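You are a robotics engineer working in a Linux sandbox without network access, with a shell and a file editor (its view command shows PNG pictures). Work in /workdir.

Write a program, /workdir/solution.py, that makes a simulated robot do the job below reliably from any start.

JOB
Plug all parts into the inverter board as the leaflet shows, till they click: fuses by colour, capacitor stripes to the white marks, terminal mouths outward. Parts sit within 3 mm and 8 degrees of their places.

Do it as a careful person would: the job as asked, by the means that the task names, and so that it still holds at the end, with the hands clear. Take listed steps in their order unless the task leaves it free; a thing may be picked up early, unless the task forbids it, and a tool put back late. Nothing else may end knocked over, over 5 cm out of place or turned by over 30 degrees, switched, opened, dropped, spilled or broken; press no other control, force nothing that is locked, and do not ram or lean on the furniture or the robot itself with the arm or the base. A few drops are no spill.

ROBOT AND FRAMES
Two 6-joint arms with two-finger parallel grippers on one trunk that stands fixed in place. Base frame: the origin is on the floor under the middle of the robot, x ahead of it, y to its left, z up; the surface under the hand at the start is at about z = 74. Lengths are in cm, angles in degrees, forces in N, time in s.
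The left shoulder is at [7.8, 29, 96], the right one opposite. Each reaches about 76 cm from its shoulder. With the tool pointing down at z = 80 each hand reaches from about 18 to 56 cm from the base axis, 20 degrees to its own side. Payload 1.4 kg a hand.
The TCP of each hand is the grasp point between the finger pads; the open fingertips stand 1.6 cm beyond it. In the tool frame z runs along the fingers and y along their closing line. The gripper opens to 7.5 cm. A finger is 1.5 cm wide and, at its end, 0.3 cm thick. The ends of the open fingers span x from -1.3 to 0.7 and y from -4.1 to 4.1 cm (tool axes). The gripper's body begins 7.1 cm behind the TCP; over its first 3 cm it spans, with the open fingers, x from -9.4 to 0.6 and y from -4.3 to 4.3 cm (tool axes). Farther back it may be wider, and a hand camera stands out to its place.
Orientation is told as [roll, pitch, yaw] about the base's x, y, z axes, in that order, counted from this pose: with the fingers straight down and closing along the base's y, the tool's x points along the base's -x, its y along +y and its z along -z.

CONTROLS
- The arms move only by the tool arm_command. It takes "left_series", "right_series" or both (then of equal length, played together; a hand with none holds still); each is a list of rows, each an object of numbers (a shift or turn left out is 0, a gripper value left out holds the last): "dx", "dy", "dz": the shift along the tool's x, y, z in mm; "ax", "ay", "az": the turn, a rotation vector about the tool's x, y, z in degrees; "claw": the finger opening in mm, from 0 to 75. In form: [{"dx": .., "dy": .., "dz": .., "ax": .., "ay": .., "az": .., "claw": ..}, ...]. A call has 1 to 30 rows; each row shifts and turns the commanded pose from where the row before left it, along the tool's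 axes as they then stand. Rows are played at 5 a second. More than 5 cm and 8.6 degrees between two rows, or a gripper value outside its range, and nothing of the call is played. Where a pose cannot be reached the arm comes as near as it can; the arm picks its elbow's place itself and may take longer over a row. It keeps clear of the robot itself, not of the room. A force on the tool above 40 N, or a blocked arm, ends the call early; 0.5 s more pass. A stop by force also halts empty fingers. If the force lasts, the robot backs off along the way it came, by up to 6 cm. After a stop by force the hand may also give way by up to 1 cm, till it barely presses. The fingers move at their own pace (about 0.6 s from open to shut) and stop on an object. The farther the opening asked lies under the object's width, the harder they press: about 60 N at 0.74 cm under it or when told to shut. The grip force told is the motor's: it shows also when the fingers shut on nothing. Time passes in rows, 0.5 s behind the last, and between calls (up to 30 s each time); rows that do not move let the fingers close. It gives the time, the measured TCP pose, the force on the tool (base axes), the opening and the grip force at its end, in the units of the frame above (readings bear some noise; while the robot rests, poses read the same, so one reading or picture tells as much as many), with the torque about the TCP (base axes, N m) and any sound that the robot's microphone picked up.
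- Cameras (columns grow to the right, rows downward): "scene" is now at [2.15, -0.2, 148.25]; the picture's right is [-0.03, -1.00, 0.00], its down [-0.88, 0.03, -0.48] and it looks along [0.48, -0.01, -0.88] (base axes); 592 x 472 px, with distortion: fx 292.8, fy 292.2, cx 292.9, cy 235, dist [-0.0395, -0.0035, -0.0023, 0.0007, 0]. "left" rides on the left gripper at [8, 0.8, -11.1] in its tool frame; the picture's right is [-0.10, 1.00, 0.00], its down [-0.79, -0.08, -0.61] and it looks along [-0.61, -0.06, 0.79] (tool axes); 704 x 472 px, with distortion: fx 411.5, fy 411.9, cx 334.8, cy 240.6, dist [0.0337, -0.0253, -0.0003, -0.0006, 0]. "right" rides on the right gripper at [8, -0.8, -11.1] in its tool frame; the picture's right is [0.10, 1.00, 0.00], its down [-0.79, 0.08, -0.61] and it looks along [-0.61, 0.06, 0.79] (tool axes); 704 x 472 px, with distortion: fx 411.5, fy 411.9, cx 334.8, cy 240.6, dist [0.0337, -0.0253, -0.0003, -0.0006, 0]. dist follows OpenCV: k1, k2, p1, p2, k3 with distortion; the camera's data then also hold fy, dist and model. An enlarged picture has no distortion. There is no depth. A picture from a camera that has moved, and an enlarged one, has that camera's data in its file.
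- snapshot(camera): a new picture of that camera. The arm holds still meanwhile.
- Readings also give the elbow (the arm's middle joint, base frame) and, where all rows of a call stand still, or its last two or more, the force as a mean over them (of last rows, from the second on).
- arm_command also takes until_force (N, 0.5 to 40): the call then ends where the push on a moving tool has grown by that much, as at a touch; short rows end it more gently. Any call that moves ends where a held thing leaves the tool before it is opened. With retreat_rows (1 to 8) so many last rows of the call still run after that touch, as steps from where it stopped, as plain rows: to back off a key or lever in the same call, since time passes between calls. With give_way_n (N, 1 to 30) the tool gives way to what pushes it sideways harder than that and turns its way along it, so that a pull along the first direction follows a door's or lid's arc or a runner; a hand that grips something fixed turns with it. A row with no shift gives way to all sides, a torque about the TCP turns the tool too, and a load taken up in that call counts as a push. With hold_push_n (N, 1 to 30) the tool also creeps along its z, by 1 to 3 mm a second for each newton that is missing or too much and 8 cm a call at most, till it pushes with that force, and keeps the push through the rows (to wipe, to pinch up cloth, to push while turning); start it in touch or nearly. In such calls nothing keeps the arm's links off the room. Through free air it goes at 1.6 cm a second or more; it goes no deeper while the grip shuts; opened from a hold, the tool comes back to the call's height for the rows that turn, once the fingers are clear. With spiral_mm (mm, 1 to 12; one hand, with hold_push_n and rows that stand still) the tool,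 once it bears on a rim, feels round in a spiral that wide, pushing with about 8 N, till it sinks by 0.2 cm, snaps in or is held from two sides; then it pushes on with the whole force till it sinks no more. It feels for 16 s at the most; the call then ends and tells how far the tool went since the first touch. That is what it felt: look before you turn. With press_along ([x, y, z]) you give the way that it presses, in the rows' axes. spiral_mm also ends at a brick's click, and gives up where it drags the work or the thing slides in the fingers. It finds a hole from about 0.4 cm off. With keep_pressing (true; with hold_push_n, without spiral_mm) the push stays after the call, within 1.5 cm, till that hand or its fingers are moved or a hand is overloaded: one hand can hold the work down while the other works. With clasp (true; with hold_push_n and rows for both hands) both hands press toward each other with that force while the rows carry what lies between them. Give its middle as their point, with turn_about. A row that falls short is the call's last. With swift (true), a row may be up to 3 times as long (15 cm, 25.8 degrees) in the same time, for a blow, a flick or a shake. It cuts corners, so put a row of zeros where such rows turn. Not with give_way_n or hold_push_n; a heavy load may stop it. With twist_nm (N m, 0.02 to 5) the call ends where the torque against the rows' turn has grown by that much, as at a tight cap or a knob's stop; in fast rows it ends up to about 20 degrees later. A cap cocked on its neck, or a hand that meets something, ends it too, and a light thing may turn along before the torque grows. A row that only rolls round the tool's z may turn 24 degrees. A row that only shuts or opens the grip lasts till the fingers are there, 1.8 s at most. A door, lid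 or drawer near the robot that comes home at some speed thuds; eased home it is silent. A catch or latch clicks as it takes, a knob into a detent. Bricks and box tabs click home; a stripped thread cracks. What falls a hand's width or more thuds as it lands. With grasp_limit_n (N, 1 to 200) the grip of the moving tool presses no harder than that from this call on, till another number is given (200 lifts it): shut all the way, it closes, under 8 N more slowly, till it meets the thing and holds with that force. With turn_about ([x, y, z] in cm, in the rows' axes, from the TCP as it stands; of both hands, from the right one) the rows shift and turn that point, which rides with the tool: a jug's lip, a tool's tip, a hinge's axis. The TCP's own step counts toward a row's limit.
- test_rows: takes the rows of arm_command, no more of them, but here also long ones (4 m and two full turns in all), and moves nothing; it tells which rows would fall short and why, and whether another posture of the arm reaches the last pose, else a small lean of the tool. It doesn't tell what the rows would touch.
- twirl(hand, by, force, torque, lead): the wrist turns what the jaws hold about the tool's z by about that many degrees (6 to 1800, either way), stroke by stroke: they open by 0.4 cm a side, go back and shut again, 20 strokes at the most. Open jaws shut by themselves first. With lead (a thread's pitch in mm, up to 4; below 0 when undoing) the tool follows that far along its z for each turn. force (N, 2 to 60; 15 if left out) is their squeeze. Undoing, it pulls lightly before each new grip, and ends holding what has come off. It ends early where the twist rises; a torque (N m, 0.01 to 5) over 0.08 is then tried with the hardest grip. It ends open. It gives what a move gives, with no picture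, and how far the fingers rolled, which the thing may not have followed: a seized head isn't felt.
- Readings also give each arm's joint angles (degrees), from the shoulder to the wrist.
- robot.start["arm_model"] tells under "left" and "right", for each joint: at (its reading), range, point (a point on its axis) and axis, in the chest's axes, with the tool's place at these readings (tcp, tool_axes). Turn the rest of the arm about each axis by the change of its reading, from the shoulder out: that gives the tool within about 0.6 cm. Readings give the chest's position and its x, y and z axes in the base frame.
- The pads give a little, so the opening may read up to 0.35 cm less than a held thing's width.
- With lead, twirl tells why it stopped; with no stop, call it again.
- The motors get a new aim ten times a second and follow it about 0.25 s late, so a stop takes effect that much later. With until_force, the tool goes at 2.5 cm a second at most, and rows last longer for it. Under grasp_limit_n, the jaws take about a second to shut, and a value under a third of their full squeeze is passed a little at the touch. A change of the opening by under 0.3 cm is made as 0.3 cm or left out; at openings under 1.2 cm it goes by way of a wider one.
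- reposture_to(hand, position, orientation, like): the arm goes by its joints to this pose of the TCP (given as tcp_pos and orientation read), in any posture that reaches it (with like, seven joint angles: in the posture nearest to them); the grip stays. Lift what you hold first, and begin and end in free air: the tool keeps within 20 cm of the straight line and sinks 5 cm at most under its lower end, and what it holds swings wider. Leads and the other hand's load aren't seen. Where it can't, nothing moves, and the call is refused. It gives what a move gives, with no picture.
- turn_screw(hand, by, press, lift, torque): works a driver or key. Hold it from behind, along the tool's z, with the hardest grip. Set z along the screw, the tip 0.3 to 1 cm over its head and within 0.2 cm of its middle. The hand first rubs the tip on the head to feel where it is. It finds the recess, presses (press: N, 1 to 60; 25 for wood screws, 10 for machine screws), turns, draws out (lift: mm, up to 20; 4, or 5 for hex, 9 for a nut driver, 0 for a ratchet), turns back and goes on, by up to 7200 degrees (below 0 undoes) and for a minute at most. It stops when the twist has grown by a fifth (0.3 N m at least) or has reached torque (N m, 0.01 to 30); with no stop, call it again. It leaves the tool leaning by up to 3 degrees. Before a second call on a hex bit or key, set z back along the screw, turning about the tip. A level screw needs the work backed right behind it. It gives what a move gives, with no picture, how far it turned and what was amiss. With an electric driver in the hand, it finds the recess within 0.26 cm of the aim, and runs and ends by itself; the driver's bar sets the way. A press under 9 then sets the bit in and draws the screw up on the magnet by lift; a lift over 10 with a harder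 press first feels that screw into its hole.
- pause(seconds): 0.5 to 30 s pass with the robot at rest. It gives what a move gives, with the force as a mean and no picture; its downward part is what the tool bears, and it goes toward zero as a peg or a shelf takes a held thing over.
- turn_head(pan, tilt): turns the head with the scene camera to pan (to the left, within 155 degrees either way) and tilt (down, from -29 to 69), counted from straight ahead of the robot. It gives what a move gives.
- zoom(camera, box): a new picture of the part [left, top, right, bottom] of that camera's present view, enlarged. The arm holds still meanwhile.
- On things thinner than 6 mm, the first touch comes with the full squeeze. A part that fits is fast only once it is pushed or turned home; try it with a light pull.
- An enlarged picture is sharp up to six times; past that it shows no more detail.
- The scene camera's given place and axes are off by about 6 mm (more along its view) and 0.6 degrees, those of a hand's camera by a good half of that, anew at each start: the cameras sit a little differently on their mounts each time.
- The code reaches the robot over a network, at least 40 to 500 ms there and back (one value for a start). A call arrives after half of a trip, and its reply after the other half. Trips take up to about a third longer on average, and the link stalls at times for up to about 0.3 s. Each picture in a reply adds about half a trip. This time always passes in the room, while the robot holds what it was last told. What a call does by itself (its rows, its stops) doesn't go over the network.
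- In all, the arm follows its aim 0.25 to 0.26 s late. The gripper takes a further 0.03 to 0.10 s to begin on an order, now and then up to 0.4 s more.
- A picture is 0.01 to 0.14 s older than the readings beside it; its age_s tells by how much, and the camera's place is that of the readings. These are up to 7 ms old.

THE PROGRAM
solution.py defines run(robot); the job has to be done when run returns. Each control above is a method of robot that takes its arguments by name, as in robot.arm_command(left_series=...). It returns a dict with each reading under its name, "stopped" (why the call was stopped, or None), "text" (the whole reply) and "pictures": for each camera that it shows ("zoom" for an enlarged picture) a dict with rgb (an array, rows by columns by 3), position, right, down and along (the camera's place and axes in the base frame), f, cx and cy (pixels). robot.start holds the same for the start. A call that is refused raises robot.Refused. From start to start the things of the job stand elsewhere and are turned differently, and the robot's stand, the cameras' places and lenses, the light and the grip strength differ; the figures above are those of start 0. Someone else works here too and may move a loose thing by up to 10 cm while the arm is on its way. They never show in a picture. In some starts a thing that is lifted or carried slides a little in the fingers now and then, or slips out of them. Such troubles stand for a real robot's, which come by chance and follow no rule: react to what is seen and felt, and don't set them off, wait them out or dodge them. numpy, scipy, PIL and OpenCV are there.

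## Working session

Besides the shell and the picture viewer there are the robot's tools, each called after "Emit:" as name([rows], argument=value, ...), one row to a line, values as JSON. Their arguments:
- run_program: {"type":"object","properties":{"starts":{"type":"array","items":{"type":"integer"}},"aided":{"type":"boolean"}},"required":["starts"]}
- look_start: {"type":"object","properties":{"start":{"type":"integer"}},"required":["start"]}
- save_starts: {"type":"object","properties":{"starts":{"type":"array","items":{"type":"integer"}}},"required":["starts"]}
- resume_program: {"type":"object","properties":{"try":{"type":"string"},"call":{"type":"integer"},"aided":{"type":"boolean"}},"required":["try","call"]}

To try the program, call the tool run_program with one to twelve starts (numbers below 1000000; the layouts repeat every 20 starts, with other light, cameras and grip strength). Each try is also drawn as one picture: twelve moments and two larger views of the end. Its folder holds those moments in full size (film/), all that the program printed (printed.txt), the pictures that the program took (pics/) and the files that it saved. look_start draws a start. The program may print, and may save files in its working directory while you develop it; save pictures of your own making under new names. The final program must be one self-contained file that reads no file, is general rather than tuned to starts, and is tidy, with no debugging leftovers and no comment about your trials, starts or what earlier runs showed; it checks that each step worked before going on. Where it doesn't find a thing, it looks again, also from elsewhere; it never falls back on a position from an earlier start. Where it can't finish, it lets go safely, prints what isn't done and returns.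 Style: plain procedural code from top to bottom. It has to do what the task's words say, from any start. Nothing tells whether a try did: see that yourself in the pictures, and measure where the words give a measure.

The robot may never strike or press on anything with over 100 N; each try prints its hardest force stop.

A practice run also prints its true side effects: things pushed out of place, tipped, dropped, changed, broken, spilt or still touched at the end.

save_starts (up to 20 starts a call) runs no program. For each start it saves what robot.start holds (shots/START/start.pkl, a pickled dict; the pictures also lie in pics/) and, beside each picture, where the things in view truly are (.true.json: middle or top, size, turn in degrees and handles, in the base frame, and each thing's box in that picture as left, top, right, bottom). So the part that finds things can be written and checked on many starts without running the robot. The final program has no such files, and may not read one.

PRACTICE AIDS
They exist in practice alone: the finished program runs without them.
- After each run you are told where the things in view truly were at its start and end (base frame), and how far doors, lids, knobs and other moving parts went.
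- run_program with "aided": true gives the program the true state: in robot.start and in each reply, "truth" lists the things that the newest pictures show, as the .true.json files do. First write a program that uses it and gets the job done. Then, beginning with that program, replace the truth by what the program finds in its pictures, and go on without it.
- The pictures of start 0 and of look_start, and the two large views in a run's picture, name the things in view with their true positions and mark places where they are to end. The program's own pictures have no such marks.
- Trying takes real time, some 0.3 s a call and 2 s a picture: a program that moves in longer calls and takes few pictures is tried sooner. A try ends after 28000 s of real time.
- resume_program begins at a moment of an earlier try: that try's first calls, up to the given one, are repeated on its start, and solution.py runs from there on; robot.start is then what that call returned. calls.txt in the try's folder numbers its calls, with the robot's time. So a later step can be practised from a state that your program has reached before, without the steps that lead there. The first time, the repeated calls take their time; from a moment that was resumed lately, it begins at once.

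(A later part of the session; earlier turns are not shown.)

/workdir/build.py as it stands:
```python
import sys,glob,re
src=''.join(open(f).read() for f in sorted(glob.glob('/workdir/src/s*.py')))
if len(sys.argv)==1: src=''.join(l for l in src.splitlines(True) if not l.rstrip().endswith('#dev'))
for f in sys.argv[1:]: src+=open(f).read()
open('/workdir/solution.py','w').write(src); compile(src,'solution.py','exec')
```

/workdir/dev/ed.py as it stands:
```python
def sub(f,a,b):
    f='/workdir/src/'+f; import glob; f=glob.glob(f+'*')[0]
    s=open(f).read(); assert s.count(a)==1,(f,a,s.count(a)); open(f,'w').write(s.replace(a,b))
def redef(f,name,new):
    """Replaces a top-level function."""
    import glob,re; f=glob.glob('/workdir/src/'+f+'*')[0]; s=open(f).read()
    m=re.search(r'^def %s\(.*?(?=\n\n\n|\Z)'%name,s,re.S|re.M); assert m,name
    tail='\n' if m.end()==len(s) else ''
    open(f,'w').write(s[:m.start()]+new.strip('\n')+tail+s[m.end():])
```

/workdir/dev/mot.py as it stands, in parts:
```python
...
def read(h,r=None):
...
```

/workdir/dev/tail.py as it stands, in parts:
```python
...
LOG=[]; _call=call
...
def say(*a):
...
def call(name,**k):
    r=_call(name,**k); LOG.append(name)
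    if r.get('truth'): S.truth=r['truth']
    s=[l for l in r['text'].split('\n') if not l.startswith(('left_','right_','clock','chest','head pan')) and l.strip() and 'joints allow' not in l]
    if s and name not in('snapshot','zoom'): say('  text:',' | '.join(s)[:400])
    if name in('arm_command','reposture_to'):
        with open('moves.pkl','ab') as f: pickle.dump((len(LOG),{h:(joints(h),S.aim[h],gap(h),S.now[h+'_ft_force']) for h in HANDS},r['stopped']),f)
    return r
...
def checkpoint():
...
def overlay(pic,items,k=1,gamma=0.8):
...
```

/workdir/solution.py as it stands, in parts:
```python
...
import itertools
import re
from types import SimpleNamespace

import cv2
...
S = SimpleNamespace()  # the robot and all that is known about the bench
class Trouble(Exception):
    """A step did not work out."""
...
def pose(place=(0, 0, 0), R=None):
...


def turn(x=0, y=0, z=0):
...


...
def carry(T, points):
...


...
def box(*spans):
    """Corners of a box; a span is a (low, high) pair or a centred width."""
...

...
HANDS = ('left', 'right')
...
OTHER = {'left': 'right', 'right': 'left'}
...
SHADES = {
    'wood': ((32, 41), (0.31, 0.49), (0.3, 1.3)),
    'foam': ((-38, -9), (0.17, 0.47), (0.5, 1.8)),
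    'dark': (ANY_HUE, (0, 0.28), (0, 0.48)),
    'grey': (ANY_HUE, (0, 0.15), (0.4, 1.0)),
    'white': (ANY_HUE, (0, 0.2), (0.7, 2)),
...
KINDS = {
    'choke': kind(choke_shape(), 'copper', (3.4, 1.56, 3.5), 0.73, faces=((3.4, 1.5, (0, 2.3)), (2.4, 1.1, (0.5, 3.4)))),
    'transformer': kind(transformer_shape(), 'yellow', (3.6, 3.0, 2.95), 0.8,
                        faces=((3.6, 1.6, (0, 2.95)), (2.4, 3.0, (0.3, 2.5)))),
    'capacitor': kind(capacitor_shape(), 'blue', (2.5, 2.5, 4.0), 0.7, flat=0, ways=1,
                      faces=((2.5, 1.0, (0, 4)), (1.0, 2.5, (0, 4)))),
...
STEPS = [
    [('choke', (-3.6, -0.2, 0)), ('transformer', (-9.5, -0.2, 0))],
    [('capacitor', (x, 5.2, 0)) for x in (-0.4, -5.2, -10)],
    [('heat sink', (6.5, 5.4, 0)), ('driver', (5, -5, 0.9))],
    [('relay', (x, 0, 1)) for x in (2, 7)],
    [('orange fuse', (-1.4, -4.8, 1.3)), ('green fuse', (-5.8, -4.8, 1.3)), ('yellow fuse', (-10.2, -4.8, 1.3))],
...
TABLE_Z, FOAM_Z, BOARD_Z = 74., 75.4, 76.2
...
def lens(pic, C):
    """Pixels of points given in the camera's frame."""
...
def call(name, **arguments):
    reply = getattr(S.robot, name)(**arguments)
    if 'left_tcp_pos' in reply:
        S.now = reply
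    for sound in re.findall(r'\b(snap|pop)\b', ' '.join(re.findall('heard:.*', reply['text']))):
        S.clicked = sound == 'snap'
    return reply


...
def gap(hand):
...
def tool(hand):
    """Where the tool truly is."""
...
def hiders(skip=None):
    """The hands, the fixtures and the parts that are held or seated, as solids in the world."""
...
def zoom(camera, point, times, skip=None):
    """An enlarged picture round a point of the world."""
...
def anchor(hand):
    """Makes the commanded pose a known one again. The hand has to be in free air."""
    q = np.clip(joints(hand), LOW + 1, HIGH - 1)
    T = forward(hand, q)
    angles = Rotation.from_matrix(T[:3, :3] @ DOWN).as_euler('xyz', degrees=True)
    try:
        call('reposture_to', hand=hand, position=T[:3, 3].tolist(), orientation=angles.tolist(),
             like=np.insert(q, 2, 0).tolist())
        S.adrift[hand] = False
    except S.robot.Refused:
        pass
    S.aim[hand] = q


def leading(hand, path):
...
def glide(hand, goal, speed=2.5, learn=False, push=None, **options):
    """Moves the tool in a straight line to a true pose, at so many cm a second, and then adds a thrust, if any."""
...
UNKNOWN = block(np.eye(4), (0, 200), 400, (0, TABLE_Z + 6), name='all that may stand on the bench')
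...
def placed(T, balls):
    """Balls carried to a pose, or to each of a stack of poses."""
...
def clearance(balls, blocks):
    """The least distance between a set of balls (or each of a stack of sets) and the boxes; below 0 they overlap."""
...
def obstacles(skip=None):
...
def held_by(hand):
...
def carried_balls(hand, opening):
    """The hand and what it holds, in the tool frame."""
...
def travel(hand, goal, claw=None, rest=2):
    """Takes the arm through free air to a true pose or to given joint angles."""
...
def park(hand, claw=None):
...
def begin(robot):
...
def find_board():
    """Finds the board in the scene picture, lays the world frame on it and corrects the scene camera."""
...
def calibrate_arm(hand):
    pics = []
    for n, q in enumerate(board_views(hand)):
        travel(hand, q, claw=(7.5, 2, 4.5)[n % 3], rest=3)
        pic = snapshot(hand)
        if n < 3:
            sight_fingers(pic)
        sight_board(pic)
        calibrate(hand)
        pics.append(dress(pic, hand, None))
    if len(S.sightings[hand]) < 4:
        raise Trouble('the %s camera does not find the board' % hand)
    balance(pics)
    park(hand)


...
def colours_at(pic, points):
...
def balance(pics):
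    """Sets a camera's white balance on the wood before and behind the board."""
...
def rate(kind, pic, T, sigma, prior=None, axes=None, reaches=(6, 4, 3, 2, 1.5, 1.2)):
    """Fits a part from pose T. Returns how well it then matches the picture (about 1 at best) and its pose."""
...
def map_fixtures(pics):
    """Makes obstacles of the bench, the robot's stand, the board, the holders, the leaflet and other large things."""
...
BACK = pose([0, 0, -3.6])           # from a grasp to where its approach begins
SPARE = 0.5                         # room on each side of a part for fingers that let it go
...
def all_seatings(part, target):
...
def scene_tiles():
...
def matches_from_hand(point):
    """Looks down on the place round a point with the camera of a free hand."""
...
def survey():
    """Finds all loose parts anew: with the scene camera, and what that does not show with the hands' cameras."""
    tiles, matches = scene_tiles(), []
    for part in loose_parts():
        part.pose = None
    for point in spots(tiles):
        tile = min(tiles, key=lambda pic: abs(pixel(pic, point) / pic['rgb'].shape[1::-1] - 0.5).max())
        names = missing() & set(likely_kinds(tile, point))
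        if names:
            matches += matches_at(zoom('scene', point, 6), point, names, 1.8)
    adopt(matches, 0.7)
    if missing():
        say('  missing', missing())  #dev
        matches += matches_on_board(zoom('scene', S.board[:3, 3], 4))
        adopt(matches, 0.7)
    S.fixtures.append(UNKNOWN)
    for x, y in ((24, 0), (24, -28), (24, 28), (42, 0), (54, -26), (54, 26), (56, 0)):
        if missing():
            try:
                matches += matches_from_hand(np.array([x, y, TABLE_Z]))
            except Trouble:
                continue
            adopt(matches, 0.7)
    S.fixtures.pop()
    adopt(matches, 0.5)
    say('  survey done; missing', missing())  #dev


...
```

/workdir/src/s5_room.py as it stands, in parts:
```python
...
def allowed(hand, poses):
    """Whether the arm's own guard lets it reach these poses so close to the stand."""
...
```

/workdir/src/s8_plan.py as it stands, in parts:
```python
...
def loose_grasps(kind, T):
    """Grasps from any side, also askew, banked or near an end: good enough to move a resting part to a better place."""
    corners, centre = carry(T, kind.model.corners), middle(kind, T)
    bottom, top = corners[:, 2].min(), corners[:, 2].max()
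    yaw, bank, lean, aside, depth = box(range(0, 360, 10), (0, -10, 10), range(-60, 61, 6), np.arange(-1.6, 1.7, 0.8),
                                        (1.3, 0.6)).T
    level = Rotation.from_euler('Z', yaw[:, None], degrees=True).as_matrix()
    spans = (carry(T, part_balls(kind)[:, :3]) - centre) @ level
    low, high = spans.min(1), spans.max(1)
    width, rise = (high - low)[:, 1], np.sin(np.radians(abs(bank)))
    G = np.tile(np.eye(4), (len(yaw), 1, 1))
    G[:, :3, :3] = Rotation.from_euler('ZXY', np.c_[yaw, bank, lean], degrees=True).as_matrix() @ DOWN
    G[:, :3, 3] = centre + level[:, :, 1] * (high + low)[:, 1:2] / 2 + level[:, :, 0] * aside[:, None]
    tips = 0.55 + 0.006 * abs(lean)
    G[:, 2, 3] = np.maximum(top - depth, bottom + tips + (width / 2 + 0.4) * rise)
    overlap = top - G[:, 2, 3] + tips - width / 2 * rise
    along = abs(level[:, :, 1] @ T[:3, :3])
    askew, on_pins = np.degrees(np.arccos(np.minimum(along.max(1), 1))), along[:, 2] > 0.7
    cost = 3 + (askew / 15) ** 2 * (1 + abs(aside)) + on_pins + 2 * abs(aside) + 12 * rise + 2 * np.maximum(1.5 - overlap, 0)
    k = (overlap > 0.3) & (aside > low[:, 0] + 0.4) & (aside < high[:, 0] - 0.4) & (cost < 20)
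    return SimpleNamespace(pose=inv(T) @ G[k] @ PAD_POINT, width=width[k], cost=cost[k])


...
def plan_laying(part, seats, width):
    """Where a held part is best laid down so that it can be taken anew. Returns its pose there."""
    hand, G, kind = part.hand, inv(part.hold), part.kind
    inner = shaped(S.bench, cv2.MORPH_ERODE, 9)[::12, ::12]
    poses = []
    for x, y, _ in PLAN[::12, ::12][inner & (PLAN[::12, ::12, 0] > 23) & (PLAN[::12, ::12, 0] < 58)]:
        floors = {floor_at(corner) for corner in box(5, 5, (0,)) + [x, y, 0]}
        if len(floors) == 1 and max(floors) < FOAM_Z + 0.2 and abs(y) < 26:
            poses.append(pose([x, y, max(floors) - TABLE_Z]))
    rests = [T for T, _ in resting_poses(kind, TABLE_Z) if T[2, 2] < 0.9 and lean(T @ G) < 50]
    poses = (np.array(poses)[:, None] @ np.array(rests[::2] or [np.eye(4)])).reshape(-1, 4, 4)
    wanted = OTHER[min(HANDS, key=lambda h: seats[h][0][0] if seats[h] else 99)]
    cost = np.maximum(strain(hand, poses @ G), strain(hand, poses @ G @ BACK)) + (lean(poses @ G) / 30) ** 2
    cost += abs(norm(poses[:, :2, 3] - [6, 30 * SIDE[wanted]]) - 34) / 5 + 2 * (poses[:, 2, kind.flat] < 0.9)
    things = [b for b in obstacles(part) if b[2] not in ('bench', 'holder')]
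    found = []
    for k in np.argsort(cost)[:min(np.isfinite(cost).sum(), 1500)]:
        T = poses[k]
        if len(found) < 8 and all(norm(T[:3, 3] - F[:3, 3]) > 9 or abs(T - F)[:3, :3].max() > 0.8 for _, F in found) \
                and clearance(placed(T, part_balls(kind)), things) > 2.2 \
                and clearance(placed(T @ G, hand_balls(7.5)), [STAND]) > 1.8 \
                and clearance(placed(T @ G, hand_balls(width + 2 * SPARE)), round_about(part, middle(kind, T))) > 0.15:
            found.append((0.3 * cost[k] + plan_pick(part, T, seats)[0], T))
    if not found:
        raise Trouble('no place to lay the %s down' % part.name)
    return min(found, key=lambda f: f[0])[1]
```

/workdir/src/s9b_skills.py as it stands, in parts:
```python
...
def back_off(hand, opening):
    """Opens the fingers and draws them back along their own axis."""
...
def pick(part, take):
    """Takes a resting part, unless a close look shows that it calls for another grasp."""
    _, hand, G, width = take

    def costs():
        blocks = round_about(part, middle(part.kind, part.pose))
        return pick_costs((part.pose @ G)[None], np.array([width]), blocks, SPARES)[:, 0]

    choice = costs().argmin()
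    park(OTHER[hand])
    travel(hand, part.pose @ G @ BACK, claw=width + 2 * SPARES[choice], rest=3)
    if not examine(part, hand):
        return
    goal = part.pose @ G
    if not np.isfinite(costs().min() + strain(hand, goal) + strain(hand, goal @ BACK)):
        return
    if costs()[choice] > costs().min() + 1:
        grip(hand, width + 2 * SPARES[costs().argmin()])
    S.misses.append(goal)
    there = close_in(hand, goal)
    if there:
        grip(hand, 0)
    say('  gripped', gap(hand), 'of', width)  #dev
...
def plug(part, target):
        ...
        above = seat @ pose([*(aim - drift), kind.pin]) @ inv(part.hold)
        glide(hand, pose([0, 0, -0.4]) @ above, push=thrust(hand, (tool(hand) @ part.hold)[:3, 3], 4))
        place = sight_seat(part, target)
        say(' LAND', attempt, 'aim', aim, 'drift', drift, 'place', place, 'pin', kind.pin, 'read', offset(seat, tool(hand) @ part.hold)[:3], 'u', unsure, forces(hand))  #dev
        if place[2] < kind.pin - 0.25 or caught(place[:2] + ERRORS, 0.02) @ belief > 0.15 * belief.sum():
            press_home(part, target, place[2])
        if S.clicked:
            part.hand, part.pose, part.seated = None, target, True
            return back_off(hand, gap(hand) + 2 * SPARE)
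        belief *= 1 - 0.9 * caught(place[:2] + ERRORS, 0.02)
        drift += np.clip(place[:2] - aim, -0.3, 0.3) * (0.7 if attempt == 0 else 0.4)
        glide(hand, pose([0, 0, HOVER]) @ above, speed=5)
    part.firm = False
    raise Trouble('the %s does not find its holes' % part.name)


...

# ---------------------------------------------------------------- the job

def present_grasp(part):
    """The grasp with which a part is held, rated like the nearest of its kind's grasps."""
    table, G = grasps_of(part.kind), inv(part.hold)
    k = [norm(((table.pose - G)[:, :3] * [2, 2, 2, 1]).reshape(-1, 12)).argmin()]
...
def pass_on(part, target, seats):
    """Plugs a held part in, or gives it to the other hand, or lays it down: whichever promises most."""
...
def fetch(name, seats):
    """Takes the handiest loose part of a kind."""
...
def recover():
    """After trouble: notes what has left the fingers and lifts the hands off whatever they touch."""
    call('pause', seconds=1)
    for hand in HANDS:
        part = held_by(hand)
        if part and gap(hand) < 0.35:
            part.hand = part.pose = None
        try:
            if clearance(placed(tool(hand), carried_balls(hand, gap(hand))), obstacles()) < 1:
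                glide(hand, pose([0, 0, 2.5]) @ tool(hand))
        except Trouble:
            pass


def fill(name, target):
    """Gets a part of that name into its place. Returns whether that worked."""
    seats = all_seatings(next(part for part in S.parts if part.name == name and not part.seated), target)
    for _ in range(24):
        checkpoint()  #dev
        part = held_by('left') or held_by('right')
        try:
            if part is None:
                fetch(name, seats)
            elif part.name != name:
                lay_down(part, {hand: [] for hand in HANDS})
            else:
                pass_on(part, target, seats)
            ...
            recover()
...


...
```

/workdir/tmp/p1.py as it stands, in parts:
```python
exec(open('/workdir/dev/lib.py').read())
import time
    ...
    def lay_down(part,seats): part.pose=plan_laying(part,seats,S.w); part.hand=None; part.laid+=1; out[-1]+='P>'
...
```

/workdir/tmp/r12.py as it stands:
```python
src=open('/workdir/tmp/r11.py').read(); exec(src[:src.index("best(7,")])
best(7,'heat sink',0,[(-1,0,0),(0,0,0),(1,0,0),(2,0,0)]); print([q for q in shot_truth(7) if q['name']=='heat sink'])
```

```bash
cd /workdir; cat > tmp/e3.py <<'E'
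import sys; sys.path.insert(0,'/workdir/dev')
from ed import *
sub('s8',"""    level = Rotation.from_euler('Z', yaw[:, None], degrees=True).as_matrix()
""","""    yaw += np.degrees(np.arctan2(*T[1::-1, abs(T[2, :3]).argmin()]))
    level = Rotation.from_euler('Z', yaw[:, None], degrees=True).as_matrix()
""")
sub('s4',"""    reply = getattr(S.robot, name)(**arguments)
""","""    try:
        reply = getattr(S.robot, name)(**arguments)
    except S.robot.Refused as refusal:
        raise Trouble('%s was refused: %s' % (name, refusal))
""")
sub('s4',"""    try:
        call('reposture_to', hand=hand, position=T[:3, 3].tolist(), orientation=angles.tolist(),
             like=np.insert(q, 2, 0).tolist())
        S.adrift[hand] = False
    except S.robot.Refused:
        pass
    S.aim[hand] = q
""","""    with suppress(Trouble):
        call('reposture_to', hand=hand, position=T[:3, 3].tolist(), orientation=angles.tolist(),
             like=np.insert(q, 2, 0).tolist())
        S.adrift[hand] = False
    S.aim[hand] = q
""")
sub('s1',"import re\n","import re\nfrom contextlib import suppress\n")
sub('s6',"""        travel(hand, q, claw=(7.5, 2, 4.5)[n % 3], rest=3)
""","""        with suppress(Trouble):
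            travel(hand, q, claw=(7.5, 2, 4.5)[n % 3], rest=3)
""")
sub('s9a',"""            try:
                matches += matches_from_hand(np.array([x, y, TABLE_Z]))
            except Trouble:
                continue
""","""            with suppress(Trouble):
                matches += matches_from_hand(np.array([x, y, TABLE_Z]))
""")
sub('s9a',"""    tiles, matches = scene_tiles(), []
""","""    tiles, matches = scene_tiles(), []
    map_fixtures(tiles)
""")
sub('s9b',"""    choice = costs().argmin()
    park(OTHER[hand])
""","""    choice = costs().argmin()
    park(OTHER[hand])
    if not allowed(hand, [part.pose @ G @ BACK, part.pose @ G]):
        S.misses += [part.pose @ G] * 3
        say('  not allowed')  #dev
        return
""")
sub('s9b',"""            return back_off(hand, gap(hand) + 2 * SPARE)
""","""            return back_off(hand, gap(hand) + 2 * SPARE)
""")
sub('s9b',"""        try:
            if clearance(placed(tool(hand), carried_balls(hand, gap(hand))), obstacles()) < 1:
                glide(hand, pose([0, 0, 2.5]) @ tool(hand))
        except Trouble:
            pass
""","""        if clearance(placed(tool(hand), carried_balls(hand, gap(hand))), obstacles()) < 1:
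            with suppress(Trouble):
                glide(hand, pose([0, 0, 2.5]) @ tool(hand))
""")
s=open('/workdir/src/s9b_skills.py').read()
s=s[:s.index('def fill(')]+'''def filled(target):
    return any(part.seated and part.pose is target for part in S.parts)


def fill(name, target):
    """Gets a part of that name into its place, as far as that can be done."""
    seats = all_seatings(next(part for part in S.parts if part.name == name and not part.seated), target)
    for _ in range(24):
        checkpoint()  #dev
        part = held_by('left') or held_by('right')
        try:
            if part is None:
                fetch(name, seats)
            elif part.name != name:
                lay_down(part, NO_SEATS)
            else:
                pass_on(part, target, seats)
        except Trouble as trouble:
            print('Trying again:', trouble)
            say('TROUBLE', trouble)  #dev
            recover()
        if filled(target):
            return


def inspect(places):
    """Looks at the board from above. A part that is not in its place, or the wrong way round, counts as loose again."""
    for hand in HANDS:
        park(hand)
    pic = zoom('scene', S.board[:3, 3], 4.5)
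    for part in S.parts:
        if part.seated and any(part.pose is target for _, target in places):
            kind, view, turned = part.kind, dict(pic, hiders=hiders(part)), part.pose @ turn(z=180)
            right, wrong = (rate(kind, view, T, [0.15, 0.15, 0.1, 1, 1, 2])[0] for T in (part.pose, turned))
            say('  inspect', part.name, right, wrong)  #dev
            if kind is KINDS['capacitor'] and wrong > right + 0.08:
                part.seated, part.pose = False, turned
            elif right < 0.25:
                part.seated, part.pose = False, None
    cv2.imwrite('o%04d_inspect.jpg' % len(LOG), overlay(pic, [(p.kind.model, p.pose) for p in S.parts if p.seated][-3:], 2))  #dev


def read_places():
    """Each step's places as (name, pose), with the fuses sorted by the colours of the labels on the board."""
    steps = [[(name, S.board @ pose(slot)) for name, slot in step] for step in STEPS]
    pic = zoom('scene', S.board[:3, 3], 4.5)
    for step in steps:
        names, targets = zip(*step)
        if names[0].endswith('fuse'):
            label = box(np.arange(-1.4, 1.5, 0.2), (-2, -1.6), (-1.3,))
            colours = np.float32([[np.median(colours_at(pic, carry(T, label)), axis=0) for T in targets]])
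            hues = cv2.cvtColor(colours * S.balance['scene'], cv2.COLOR_RGB2HSV)[0, :, 0]
            say('  label hues', hues)  #dev
            step[:] = zip(min(itertools.permutations(names), key=lambda order: np.sqrt(
                abs(hues - [np.mean(SHADES[KINDS[name].colour][0]) for name in order])).sum()), targets)
    return steps


def get_ready():
    """Finds the board and the fixtures, calibrates the arms and finds the parts."""
    for hand in HANDS:
        park(hand)
    call('turn_head', pan=0, tilt=58)
    find_board()
    balance([S.lens['scene']])
    map_fixtures(scene_tiles())
    S.fixtures.append(UNKNOWN)
    for hand in HANDS:
        calibrate_arm(hand)
    survey()


def let_go(hand):
    """Lays down what the hand holds, or else lowers it as far as there is room, and takes the hand away."""
    for _ in range(3):
        try:
            if held_by(hand):
                lay_down(held_by(hand), NO_SEATS)
            return park(hand)
        except Trouble:
            recover()
    with suppress(Trouble):
        room = clearance(placed(tool(hand), carried_balls(hand, gap(hand))), obstacles())
        glide(hand, pose([0, 0, min(0.2 - room, 0)]) @ tool(hand))
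        back_off(hand, gap(hand) + 2 * SPARE)


def run(robot):
    begin(robot)
    try:
        get_ready()
        for places in read_places():
            for _ in range(2):
                for name, target in places:
                    if not filled(target):
                        fill(name, target)
                with suppress(Trouble):
                    inspect(places)
                if all(filled(target) for _, target in places):
                    break
    except Trouble as trouble:
        print('Giving up:', trouble)
    for hand in HANDS:
        let_go(hand)
    left = [part.name for part in S.parts if not part.seated]
    print('Not plugged in: ' + ', '.join(left) if left else 'All parts are plugged in.')
'''
s=s.replace("# ---------------------------------------------------------------- the job\n","# ---------------------------------------------------------------- the job\n\nNO_SEATS = {hand: [] for hand in HANDS}\n\n")
open('/workdir/src/s9b_skills.py','w').write(s)
E
python3 tmp/e3.py; cat > dev/f1.py <<'E'
_run=run
def run(robot):
    t0=time.time(); _fill=fill; fails=[]
    def limited(name,target):
        if len(fails)>1 or S.now['clock']>2600: return
        _fill(name,target); say('=====',name,filled(target),'real %.0f'%(time.time()-t0))
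        if not filled(target): fails.append(name)
    globals()['fill']=limited
    try: _run(robot)
    except Exception: say(traceback.format_exc())
E
sed -i "s/    s=\[l for l in r\['text'\].split('\\\\n') if not l.startswith(('left_','right_','clock','chest','head pan'))/    s=[l for l in r['text'].split('\\\\n') if not l.startswith(('left_','right_','clock','chest','head pan','stops so far'))/; s/    if s and name not in('snapshot','zoom'): say/    if name in('snapshot','zoom'): s=[l for l in s if 'heard' in l]\n    if s: say/" dev/tail.py; grep -n "stops so far\|if s:" dev/tail.py | cut -c1-120; export OMP_NUM_THREADS=1; python3 tmp/r12.py | cut -c1-200; (python3 tmp/p1.py 6 9 14 > tmp/a.txt 2>&1 & python3 tmp/p1.py 13 8 7; wait; cat tmp/a.txt); python3 build.py dev/tail.py dev/f1.py; python3 -m pyflakes solution.py 2>&1 | head
```

```text
18:    s=[l for l in r['text'].split('\n') if not l.startswith(('left_','right_','clock','chest','head pan','stops so fa
20:    if s: say('  text:',' | '.join(s)[:400])
7 heat sink (-1, 0, 0) 15.4 right w 5.1 lean 54 bank -10 pad [-0.64 -0.48  0.58] q [ -1.  79.  40.  10.  65. -32.] stand 43.3 room 0.39 1s
7 heat sink (0, 0, 0) 16.0 right w 5.1 lean 54 bank -10 pad [-1.28 -0.96  0.58] q [ -2.  80.  36.  12.  65. -32.] stand 43.6 room 0.51 0s
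7 heat sink (1, 0, 0) 32.8 right w 5.7 lean 54 bank 10 pad [-1.53 -0.47  0.26] q [-2. 89. 20. 18. 69. -4.] stand 42.5 room 0.17 0s
7 heat sink (2, 0, 0) none
[{'name': 'heat sink', 'centre': [76.1, -26.1, 75.2], 'size': [4.6, 2.4, 4.2], 'yaw': 137.0, 'tilt': 90, 'foot_top_z': [74.0, 76.4]}]
13 [37.5  0.5] 32s chok:l10H/0 tran:r10H/0 capa:l0/0 capa:l0/0 capa:l10H/19 heat:r53FAIL(no place to lay the heat sink down [array([ 67., -22.])]) driv:r0H/0 rela:l0H/10 rela:l30P>l0H/0 oran:l23P>l10H/10 gree:l0/0 yell:l0/0 term:r10H/19 term:l0H/0
8 [37.5 -4.5] 21s chok:l23P>r0H/0 tran:r20H/0 capa:l0/0 capa:l14H/0 capa:l10H/10 heat:r20H/30 driv:r0H/10 rela:r19H/10 rela:r20H/19 oran:l0/0 gree:l0/0 yell:l7H/19 term:r0/0 term:r10/10
7 [47.5 -4.5] 23s chok:l9H/10 tran:r10H/0 capa:l30/30 capa:r0H/19 capa:l10H/30 heat:r54P>l0H/10 driv:r19H/19 rela:r0/0 rela:l36P>l0H/0 oran:l10/10 gree:l3H/10 yell:l3H/10 term:r0/0 term:r0/0
6 [47.5 -9.5] 19s chok:l9H/0 tran:r0H/10 capa:r10/10 capa:r20/19 capa:l30H/19 heat:r31P>l0H/0 driv:l11H/0 rela:r10H/40 oran:r0/0 gree:l23H/0 yell:l0/0 term:r0/0 term:r0P>l10H/10
9 [42.5 -9.5] 17s chok:l31P>l0H/0 capa:r0/0 capa:l10/10 capa:r17H/10 heat:l40H/0 driv:l1H/0 rela:r9H/30 rela:r20H/40 oran:l3H/10 gree:l13H/10 yell:l0/0 term:r0/0 term:r0/0
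14 [47.5 -4.5] 24s chok:l1H/10 tran:r19/19 capa:l30/30 capa:l17H/19 capa:l20P>r10H/19 heat:r29H/40 driv:r48H/19 rela:l10H/10 rela:r0H/40 oran:l3H/10 gree:l0/0 yell:l0/0 term:r0/0 term:l20H/10
python3.13: No module named pyflakes
```

```bash
cd /workdir; sed -i 's/if T\[2, 2\] < 0.9 and lean(T @ G) < 50\]/if T[2, 2] < 0.9 and lean(T @ G) < 64]/' src/s8_plan.py; export OMP_NUM_THREADS=1; python3 tmp/p1.py 13; python3 build.py dev/tail.py dev/f1.py
```

```text
13 [37.5  0.5] 33s chok:l10H/0 tran:r10H/0 capa:l0/0 capa:l0/0 capa:l10H/19 heat:r53P>l0H/0 driv:r0H/0 rela:l0H/10 rela:l30P>l0H/0 oran:l23P>l10H/10 gree:l0/0 yell:l0/0 term:r10H/19 term:l0H/0
```

Emit:
run_program(starts=[7,13,9,6])

```text
start 7: the program ran to its end; ended at 1664 s after 758 calls; force stops 0; side effects: none; picture: runs/016_start7/film.png
truly, at the start (base frame, cm): smoothing capacitor middle [53.9, 29.7, 75.2], turned -98.0 degrees; smoothing capacitor middle [32.0, 6.5, 75.2], turned 97.0 degrees; smoothing capacitor middle [50.8, 15.6, 77.0], turned -90.0 degrees; heat sink middle [76.1, -26.1, 75.2], turned 137.0 degrees; drive transformer middle [35.6, -4.7, 75.5], turned 130.0 degrees; ring choke middle [54.9, 36.8, 74.8], turned 54.0 degrees; changeover relay middle [62.5, 4.1, 75.0], turned -37.0 degrees; changeover relay middle [39.3, -30.6, 76.6], turned -100.0 degrees; blade fuse middle [28.1, 24.4, 74.4], turned -166.0 degrees; blade fuse middle [30.0, 16.9, 74.4], turned -9.0 degrees; blade fuse middle [36.4, 15.6, 75.9], turned -90.0 degrees; driver module middle [57.6, -14.3, 74.9], turned 81.0 degrees; terminal plug middle [46.4, -31.9, 75.9], turned -100.0 degrees; terminal plug middle [32.2, -29.3, 75.9], turned -100.0 degrees; parts holder middle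 [47.2, 19.0, 74.7], turned -90.0 degrees; parts holder middle [43.5, -27.9, 74.7], turned -100.0 degrees
truly, at the end (base frame, cm): smoothing capacitor middle [53.9, 29.7, 75.2], turned -98.0 degrees; smoothing capacitor middle [32.0, 6.5, 75.2], turned 97.0 degrees; smoothing capacitor middle [50.8, 15.6, 77.0], turned -90.0 degrees; heat sink middle [76.1, -26.1, 75.2], turned 137.0 degrees; drive transformer middle [47.3, 5.0, 77.4], turned -89.0 degrees; ring choke middle [31.9, -9.5, 74.8], turned -118.0 degrees; changeover relay middle [62.5, 4.1, 75.0], turned -37.0 degrees; changeover relay middle [39.3, -30.6, 76.6], turned -100.0 degrees; blade fuse middle [28.1, 24.4, 74.4], turned -166.0 degrees; blade fuse middle [30.0, 16.9, 74.4], turned -9.0 degrees; blade fuse middle [36.4, 15.6, 75.9], turned -90.0 degrees; driver module middle [57.6, -14.3, 74.9], turned 81.0 degrees; terminal plug middle [46.4, -31.9, 75.9], turned -100.0 degrees; terminal plug middle [32.2, -29.3, 75.9], turned -100.0 degrees; multimeter middle [33.5, 51.5, 75.1], turned -90.0 degrees; tray middle [39.5, 39.0, 75.1], turned -90.0 degrees
Trying again: the right hand missed the choke
Trying again: the left hand missed the choke
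Trying again: the left hand missed the choke
Trying again: the left hand missed the choke
Trying again: the left hand missed the choke
Trying again: the left hand missed the choke
Trying again: the left hand missed the choke
Trying again: the left hand missed the choke
Trying again: the left hand missed the choke
Trying again: the left hand missed the choke
Trying again: the left hand missed the choke
Trying again: the left hand missed the choke
Trying again: the left hand missed the choke
Trying again: the left hand missed the choke
Trying again: the left hand missed the choke
Trying again: the left hand missed the choke
Not plugged in: choke, capacitor, capacitor, capacitor, heat sink, driver, relay, relay, orange fuse, green fuse, yellow fuse, terminal, terminal

start 13: the program ran to its end; ended at 1529 s after 767 calls; force stops 0; side effects: none; picture: runs/016_start13/film.png
truly, at the start (base frame, cm): smoothing capacitor middle [51.8, 38.9, 75.2], turned -61.0 degrees; smoothing capacitor middle [34.4, 21.2, 77.0], turned -88.0 degrees; smoothing capacitor middle [41.6, 21.5, 77.0], turned -88.0 degrees; heat sink middle [67.1, -21.0, 75.2], turned -173.0 degrees; drive transformer middle [53.0, -14.1, 75.5], turned -77.0 degrees; ring choke middle [19.4, 2.6, 74.8], turned 60.0 degrees; changeover relay middle [54.2, -0.4, 75.0], turned -169.0 degrees; changeover relay middle [26.1, 4.0, 75.0], turned -41.0 degrees; blade fuse middle [27.0, 27.8, 75.9], turned -88.0 degrees; blade fuse middle [41.4, 28.3, 75.9], turned -88.0 degrees; blade fuse middle [18.8, 8.4, 74.4], turned 156.0 degrees; driver module middle [54.5, -30.0, 74.6], turned 162.0 degrees; terminal plug middle [44.1, -17.7, 74.8], turned 60.0 degrees; terminal plug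 middle [28.0, -8.8, 75.2], turned 180.0 degrees; parts holder middle [37.9, 24.8, 74.7], turned -88.0 degrees; parts holder middle [35.9, -25.5, 74.7], turned -90.0 degrees
truly, at the end (base frame, cm): smoothing capacitor middle [51.8, 38.9, 75.2], turned -61.0 degrees; smoothing capacitor middle [34.4, 21.2, 77.0], turned -88.0 degrees; smoothing capacitor middle [41.6, 21.5, 77.0], turned -88.0 degrees; heat sink middle [67.1, -21.0, 75.2], turned -173.0 degrees; drive transformer middle [37.3, 10.0, 77.4], turned -90.0 degrees; ring choke middle [50.6, 10.3, 74.8], turned 178.0 degrees; changeover relay middle [54.2, -0.4, 75.0], turned -169.0 degrees; changeover relay middle [26.1, 4.0, 75.0], turned -41.0 degrees; blade fuse middle [27.0, 27.8, 75.9], turned -88.0 degrees; blade fuse middle [41.4, 28.3, 75.9], turned -88.0 degrees; blade fuse middle [18.8, 8.4, 74.4], turned 156.0 degrees; driver module middle [54.5, -30.0, 74.6], turned 162.0 degrees; terminal plug middle [44.1, -17.7, 74.8], turned 60.0 degrees; terminal plug middle [28.0, -8.8, 75.2], turned 180.0 degrees; multimeter middle [23.5, 56.5, 75.1], turned -90.0 degrees; tray middle [29.5, 44.0, 75.1], turned -90.0 degrees
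Trying again: the right hand missed the choke
Trying again: the right hand missed the choke
Trying again: the right hand missed the choke
Trying again: the right hand missed the choke
Trying again: the right hand missed the choke
Trying again: the right hand missed the choke
Trying again: the right hand missed the choke
Trying again: the right hand missed the choke
Trying again: the right hand missed the choke
Trying again: the grip on the choke missed
Trying again: the right hand missed the choke
Trying again: the right hand missed the choke
Trying again: the right hand missed the choke
Trying again: the right hand missed the choke
Trying again: the right hand missed the choke
Trying again: the right hand missed the choke
Not plugged in: choke, capacitor, capacitor, capacitor, heat sink, driver, relay, relay, orange fuse, green fuse, yellow fuse, terminal, terminal

start 9: the program ran to its end; ended at 1761 s after 764 calls; force stops 0; side effects: none; picture: runs/016_start9/film.png
truly, at the start (base frame, cm): smoothing capacitor middle [51.3, 18.6, 77.0], turned -90.0 degrees; smoothing capacitor middle [36.9, 11.8, 77.0], turned -90.0 degrees; smoothing capacitor middle [39.4, 7.2, 75.2], turned -96.0 degrees; heat sink middle [58.2, -5.1, 75.2], turned 43.0 degrees; ring choke middle [63.3, 16.1, 74.8], turned -113.0 degrees; changeover relay middle [57.8, -14.5, 75.0], turned -44.0 degrees; changeover relay middle [25.2, -20.6, 75.0], turned 72.0 degrees; blade fuse middle [29.7, 18.6, 75.9], turned -90.0 degrees; blade fuse middle [51.3, 24.8, 74.4], turned 24.0 degrees; blade fuse middle [24.0, 4.3, 74.4], turned -167.0 degrees; driver module middle [32.2, -4.5, 74.9], turned -105.0 degrees; terminal plug middle [47.4, -39.4, 75.9], turned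 -88.0 degrees; terminal plug middle [33.0, -39.9, 75.9], turned -88.0 degrees; multimeter middle [28.5, 46.5, 75.1], turned -90.0 degrees; fuse tin middle [39.0, 45.5, 75.0], turned -90.0 degrees; tray middle [34.5, 34.0, 75.1], turned -90.0 degrees
truly, at the end (base frame, cm): smoothing capacitor middle [51.3, 18.6, 77.0], turned -91.0 degrees; smoothing capacitor middle [36.9, 11.8, 77.0], turned -90.0 degrees; smoothing capacitor middle [39.4, 7.2, 75.2], turned -96.0 degrees; heat sink middle [58.2, -5.1, 75.2], turned 43.0 degrees; drive transformer middle [42.3, 0.0, 77.4], turned -89.0 degrees; ring choke middle [26.4, -2.5, 75.6], turned -90.0 degrees; changeover relay middle [57.8, -14.5, 75.0], turned -44.0 degrees; changeover relay middle [25.2, -20.6, 75.0], turned 72.0 degrees; blade fuse middle [29.7, 18.6, 75.9], turned -90.0 degrees; blade fuse middle [51.3, 24.8, 74.4], turned 24.0 degrees; blade fuse middle [24.0, 4.3, 74.4], turned -167.0 degrees; driver module middle [32.2, -4.5, 74.9], turned -105.0 degrees; terminal plug middle [47.4, -39.4, 75.9], turned -88.0 degrees; terminal plug middle [33.0, -39.9, 75.9], turned -88.0 degrees; multimeter middle [28.5, 46.5, 75.1], turned -90.0 degrees; fuse tin middle [39.0, 45.5, 75.0], turned -90.0 degrees
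Trying again: the right hand missed the choke
Trying again: the right hand missed the choke
Trying again: the right hand missed the choke
Trying again: the right hand missed the choke
Trying again: the right hand missed the choke
Trying again: the right hand missed the choke
Trying again: the right hand missed the choke
Trying again: the right arm was stopped: stopped in row 5 (right hand): the held thing left the tool; the commanded pose is now the measured one
Trying again: the right hand missed the choke
Trying again: the right hand missed the choke
Trying again: the right hand missed the choke
Trying again: the right hand missed the choke
Trying again: the right hand missed the choke
Trying again: the left arm was stopped: stopped in row 6 (left hand): the held thing left the tool; the commanded pose is now the measured one
Trying again: the grip on the choke missed
Trying again: the grip on the choke missed
Trying again: the grip on the choke missed
Trying again: the grip on the choke missed
Trying again: the grip on the choke missed
Trying again: the grip on the choke missed
Not plugged in: choke, capacitor, capacitor, capacitor, heat sink, driver, relay, relay, orange fuse, green fuse, yellow fuse, terminal, terminal

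start 6: the program ran to its end; ended at 1409 s after 618 calls; force stops 0; side effects: none; picture: runs/016_start6/film.png
truly, at the start (base frame, cm): smoothing capacitor middle [61.6, 9.7, 75.2], turned -177.0 degrees; smoothing capacitor middle [38.7, 10.8, 77.0], turned -89.0 degrees; smoothing capacitor middle [45.9, 10.8, 77.0], turned -89.0 degrees; heat sink middle [62.8, -1.3, 75.2], turned -89.0 degrees; drive transformer middle [33.1, -14.6, 75.5], turned -105.0 degrees; ring choke middle [42.2, 24.6, 74.8], turned 145.0 degrees; changeover relay middle [36.9, -23.7, 75.4], turned -43.0 degrees; blade fuse middle [31.5, 17.5, 75.9], turned -89.0 degrees; blade fuse middle [62.3, 25.6, 74.4], turned 16.0 degrees; blade fuse middle [31.5, 10.7, 75.9], turned -89.0 degrees; driver module middle [37.0, -5.5, 74.9], turned -111.0 degrees; terminal plug middle [49.1, -38.5, 75.9], turned -86.0 degrees; terminal plug middle [29.1, -22.5, 74.8], turned -175.0 degrees; multimeter middle [33.5, 46.5, 75.1], turned -90.0 degrees; tray middle [39.5, 34.0, 75.1], turned -90.0 degrees; fuse tin middle [44.0, 45.5, 75.0], turned -90.0 degrees
truly, at the end (base frame, cm): smoothing capacitor middle [61.6, 9.7, 75.2], turned -177.0 degrees; smoothing capacitor middle [38.4, 10.2, 77.0], turned -88.0 degrees; smoothing capacitor middle [45.5, 10.4, 77.0], turned -88.0 degrees; heat sink middle [62.8, -1.3, 75.2], turned -89.0 degrees; drive transformer middle [47.3, 0.0, 77.4], turned -90.0 degrees; ring choke middle [32.3, 4.9, 75.6], turned 118.0 degrees; changeover relay middle [36.9, -23.7, 75.4], turned -43.0 degrees; changeover relay middle [69.7, -29.6, 75.0], turned -56.0 degrees; blade fuse middle [31.0, 16.8, 75.9], turned -89.0 degrees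; blade fuse middle [62.3, 25.6, 74.4], turned 16.0 degrees; blade fuse middle [31.0, 10.0, 75.9], turned -89.0 degrees; driver module middle [37.0, -5.5, 74.9], turned -111.0 degrees; terminal plug middle [49.1, -38.5, 75.9], turned -86.0 degrees; terminal plug middle [29.1, -22.5, 74.8], turned -175.0 degrees; multimeter middle [33.5, 46.5, 75.1], turned -90.0 degrees; fuse tin middle [44.0, 45.5, 75.0], turned -90.0 degrees
Trying again: the left arm was stopped: stopped in row 8 (left hand): the held thing left the tool; the commanded pose is now the measured one
Trying again: the grip on the choke missed
Trying again: the grip on the choke missed
Trying again: the right hand missed the choke
Trying again: the left hand missed the choke
Trying again: the grip on the choke missed
Trying again: the grip on the choke missed
Trying again: the grip on the choke missed
Trying again: the grip on the choke missed
Trying again: the grip on the choke missed
Trying again: the grip on the choke missed
Trying again: the grip on the choke missed
Trying again: the grip on the choke missed
Trying again: the grip on the choke missed
Trying again: the grip on the choke missed
Trying again: the grip on the choke missed
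Trying again: the grip on the choke missed
Trying again: the grip on the choke missed
Trying again: the grip on the choke missed
Trying again: the grip on the choke missed
Trying again: the grip on the choke missed
Trying again: the grip on the choke missed
Trying again: the grip on the choke missed
Trying again: the left hand missed the choke
Trying again: the grip on the choke missed
Trying again: the grip on the choke missed
Trying again: the grip on the choke missed
Trying again: the grip on the choke missed
Trying again: the grip on the choke missed
Trying again: the grip on the choke missed
Trying again: the grip on the choke missed
Trying again: the grip on the choke missed
Not plugged in: choke, capacitor, capacitor, capacitor, heat sink, driver, relay, relay, orange fuse, green fuse, yellow fuse, terminal, terminal
```

```bash
cd /workdir; for s in 7 13; do grep -vE "held|moved 0|found|ways|  moved" runs/016_start$s/out.txt | head -24 | cut -c1-200; echo; done
```

```text
[64 113s]   survey done; missing set()
[65 113s]   label hues [27 141 53]
[65 113s] FETCH choke left cost 4.35 at [55 37 75] lean 8.47 w 3.40
[67 198s]   examine choke 1.00 [0.17 .08 .06 .87 .41 .33]
[69 203s]   half way [0.36 -.31 .46 .70 .53 -.11] F=[-3  0  2] open 5.92
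[70 205s]   close_in [-.08 .04 -.01 -.01 .16 -.22] F=[-7  0  0]
[71 207s]   gripped 2.96 of 3.40
[73 209s] OPTIONS choke left direct 12.60 handover 4.21 limit 12.60
[78 224s]   taker sees 0.49 [-.11 .06 -.04 .30 -.04 -.01] q [35 26 99 53 65 -93] [40 32 156 -76 59 -96] rooms [0.25 .35 .45 .46]
[79 227s]   half way [0.07 -.55 .11 .76 .56 -.51] F=[-2 -2  4] open 2.62
[80 229s]   close_in [0.03 -.05 .12 .30 .48 -.11] F=[-2 -2  3]
[81 231s]   taken 1.39 of 1.10 F=[-2 -2  4] giver moved [-.01 -.02 .01]
[81 231s]   NOT taken; giver moved [-.01 -.02 .01]
[85 234s]   taker sees 0.59 [-.14 .22 -.02 -.23 -.01 -.14] q [35 26 99 53 66 -93] [39 32 155 -76 60 -97] rooms [0.25 .35 .45 .46]
[86 238s]   half way [0.09 .04 .17 .05 .21 .06] F=[ 0 -2  5] open 2.58
[87 240s]   close_in [0.04 -.36 -.04 .64 .01 -.20] F=[-1 -3  3]
[88 241s]   taken 1.39 of 1.10 F=[-1 -3  4] giver moved [-.01 -.02 -.01]
[88 241s]   NOT taken; giver moved [-.01 -.02 -.01]
[92 245s]   taker sees 0.63 [-.11 .25 -.09 -.20 -.05 .38] q [35 26 99 53 65 -93] [39 33 156 -78 59 -97] rooms [0.25 .35 .45 .46]
[93 248s]   half way [0.17 -.31 .09 .23 .20 -.28] F=[ 0 -3  3] open 2.62
[94 250s]   close_in [0.07 .01 -.02 .21 .21 -.12] F=[-1 -2  3]
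[95 252s]   taken 1.39 of 1.10 F=[-1 -3  3] giver moved [0.03 .01 .01]
[95 252s]   NOT taken; giver moved [0.03 .01 .01]
[98 255s] TROUBLE the right hand missed the choke

[64 105s]   missing {'orange fuse'}
[69 190s]   text: right hand out of reach, approached as far as the arm can: row 8 (row 8: the arm would meet the robot's body; short by 0.8 cm and 2.0 degrees)
[83 239s]   survey done; missing set()
[84 239s]   label hues [26 137 50]
[84 239s] FETCH choke left cost 9.33 at [19 2.28 75] lean 10.80 w 3.40
[85 239s]   text: every row is in reach
[87 246s]   examine choke 0.98 [-.08 .02 .02 .60 1.21 -.01]
[89 250s]   half way [-.09 .03 .02 .04 -.01 -.18] F=[1 1 2] open 4.90
[90 252s]   close_in [-.15 .13 -.08 -.02 .03 -.34] F=[2 0 3]
[91 253s]   gripped 2.95 of 3.40
[93 255s] OPTIONS choke left direct 12.05 handover None limit 12.05
[93 255s]   lay at [50 8.40 75] up [0.00 1.00 .00] lean 10.26
[97 267s] FETCH choke left cost 2.99 at [50 8.40 75] lean 0.00 w 3.40
[99 274s]   examine choke 1.01 [-.09 .00 .22 .74 .68 -.79]
[101 278s]   half way [0.20 -.04 .17 .57 .24 -.19] F=[-4  3  0] open 5.85
[102 280s]   close_in [-.11 .34 -.41 -.66 -.50 -.07] F=[1 0 2]
[103 281s]   gripped 3.25 of 3.40
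[105 283s] OPTIONS choke left direct 15.05 handover 2.75 limit 15.05
[110 298s]   taker sees 0.33 [-.07 .10 -.04 .08 -.06 .19] q [19 31 101 50 60 73] [60 14 148 -43 98 -92] rooms [0.46 .50 .50 .50]
[112 301s]   half way [0.05 .02 -.03 -.12 -.41 .11] F=[-3 -4  3] open 3.60
[113 303s]   close_in [0.07 -.23 .02 .31 .18 .03] F=[-2 -4  3]
[114 304s]   taken 1.42 of 1.10 F=[-2 -3  3] giver moved [-.04 -.01 -.07]
[114 304s]   NOT taken; giver moved [-.04 -.01 -.07]
[118 308s]   taker sees 0.35 [-.08 -.09 -.01 .16 .01 .11] q [19 31 101 50 59 73] [60 14 148 -44 98 -93] rooms [0.46 .50 .50 .50]
```

```bash
cd /workdir; sed -n '63,68p' runs/016_start7/calls.txt | tr '\n' ' '; echo; for s in 6; do grep -vE "held|found|ways|  moved|sees" runs/016_start$s/out.txt | head -64 | cut -c1-170; echo; done
```

```text
63 187.5 s zoom 64 189.9 s zoom 65 192.9 s zoom 66 197.9 s arm_command 67 198.3 s snapshot 68 201.1 s arm_command 
[67 100s]   missing {'driver'}
[86 240s]   survey done; missing set()
[87 240s]   label hues [25 140 51]
[87 240s] FETCH choke left cost 3.01 at [41 24 75] lean 8.26 w 3.40
[89 246s]   examine choke 0.89 [0.32 -.01 .09 -.83 -.90 -.03]
[90 248s]   half way [-.06 -.02 .07 .14 -.14 -.14] F=[ 0 -1  3] open 5.90
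[91 250s]   close_in [-.00 .01 -.09 -.03 -.06 .20] F=[ 0 -1  2]
[92 251s]   gripped 3.26 of 3.40
[94 254s] OPTIONS choke left direct 12.05 handover 2.48 limit 12.05
[121 264s]   missing {'driver'}
[141 376s]   survey done; missing set()
[141 376s] FETCH choke right cost 6.91 at [37 19 76] lean 30.39 w 1.10
[145 395s]   examine choke 0.89 [-.02 .21 -.01 -.70 .06 1.56]
[147 400s]   half way [0.22 -.13 -.05 .19 .19 .44] F=[-2 -6  2] open 3.60
[148 402s]   close_in [0.02 -.16 -.32 .31 .11 -.26] F=[ -4 -10   3]
[149 403s]   gripped 1.51 of 1.10
[151 406s] TROUBLE the grip on the choke missed
[152 408s] FETCH choke left cost 9.61 at [37 19 76] lean 0.74 w 1.10
[156 422s]   examine choke 0.91 [-.33 1.03 -.02 .99 1.01 -3.28]
[158 427s]   half way [0.03 .10 .06 -.17 -.06 -.12] F=[ 1 -1  3] open 3.60
[159 428s]   close_in [0.01 .09 -.09 .02 .04 -.30] F=[0 0 2]
[160 430s]   gripped 1.50 of 1.10
[162 433s] TROUBLE the grip on the choke missed
[163 434s] FETCH choke left cost 9.80 at [38 20 76] lean 0.75 w 3.40
[165 441s]   examine choke 0.68 [0.11 -.19 -.00 2.40 -2.20 6.66]
[167 452s]   half way [-.03 .05 -.08 -.29 .00 -.06] F=[0 0 2] open 5.88
[168 454s]   close_in [0.01 .02 -.02 .15 .12 -.01] F=[0 0 3]
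[169 455s]   gripped 3.21 of 3.40
[171 458s] OPTIONS choke left direct 12.05 handover 6.70 limit 12.05
[177 477s]   half way [0.01 -.07 .03 .03 .12 -.07] F=[-3 -3  3] open 3.60
[178 478s]   close_in [-.00 .01 .05 -.05 .22 -.12] F=[-2 -3  4]
[179 480s]   taken 1.41 of 1.10 F=[-3 -4  4] giver moved [0.06 .04 -.05]
[179 480s]   NOT taken; giver moved [0.06 .04 -.05]
[184 486s]   half way [0.04 -.10 .03 .38 .06 -.12] F=[-2 -4  3] open 3.60
[185 488s]   close_in [-.13 -.15 .06 .14 .05 -.27] F=[-3 -4  3]
[186 489s]   taken 1.39 of 1.10 F=[-3 -4  3] giver moved [-.16 .06 -.03]
[186 489s]   NOT taken; giver moved [-.16 .06 -.03]
[191 495s]   half way [0.04 -.08 .06 .10 .12 .16] F=[-4 -4  3] open 3.60
[192 497s]   close_in [-.01 .15 .02 -.13 -.10 .05] F=[-3 -2  4]
[193 498s]   taken 1.41 of 1.10 F=[-3 -4  3] giver moved [0.03 .01 -.01]
[193 498s]   NOT taken; giver moved [0.03 .01 -.01]
[196 501s] TROUBLE the right hand missed the choke
[197 504s]   lay at [29 3.60 76] up [0.00 .00 -1.00] lean 2.61
[202 525s] FETCH choke right cost 5.33 at [29 3.60 76] lean 0.00 w 3.40
[205 537s]   examine choke 0.91 [0.78 -.47 .00 1.95 -.11 9.00]
[207 542s]   half way [0.10 .04 .10 .02 .05 -.10] F=[ 0 -1  2] open 5.41
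[208 544s]   close_in [0.01 .05 -.06 .03 .10 -.02] F=[0 1 2]
[209 545s]   gripped 3.21 of 3.40
[211 548s] OPTIONS choke right direct 15.05 handover 5.11 limit 15.05
[216 562s]   half way [0.08 .02 .03 .02 .28 -.08] F=[0 3 2] open 3.62
[217 564s]   close_in [-.07 -.12 .00 -.04 -.22 .42] F=[-2  2  4]
[218 566s]   taken 1.41 of 1.10 F=[-1  2  3] giver moved [-.22 -.06 -.05]
[218 566s]   NOT taken; giver moved [-.22 -.06 -.05]
[224 574s]   half way [-.07 .11 .03 .02 -.15 -.17] F=[0 2 2] open 3.60
[225 576s]   close_in [0.03 .07 -.00 -.33 .16 -.33] F=[-3  1  4]
[226 577s]   taken 1.41 of 1.10 F=[-1  3  3] giver moved [-.03 -.07 -.03]
[226 577s]   NOT taken; giver moved [-.03 -.07 -.03]
[232 586s]   half way [-.05 .08 -.00 -.01 -.14 -.39] F=[0 2 2] open 3.60
[233 587s]   close_in [-.04 -.01 .06 -.14 .19 -.01] F=[-3  2  3]
[234 589s]   taken 1.41 of 1.10 F=[-3  2  4] giver moved [-.06 -.07 -.03]
[234 589s]   NOT taken; giver moved [-.06 -.07 -.03]
[237 592s] TROUBLE the left hand missed the choke
[238 594s]   lay at [29 3.60 76] up [0.00 .00 -1.00] lean 7.86
[243 615s] FETCH choke right cost 5.33 at [29 3.60 76] lean 0.00 w 3.40
```

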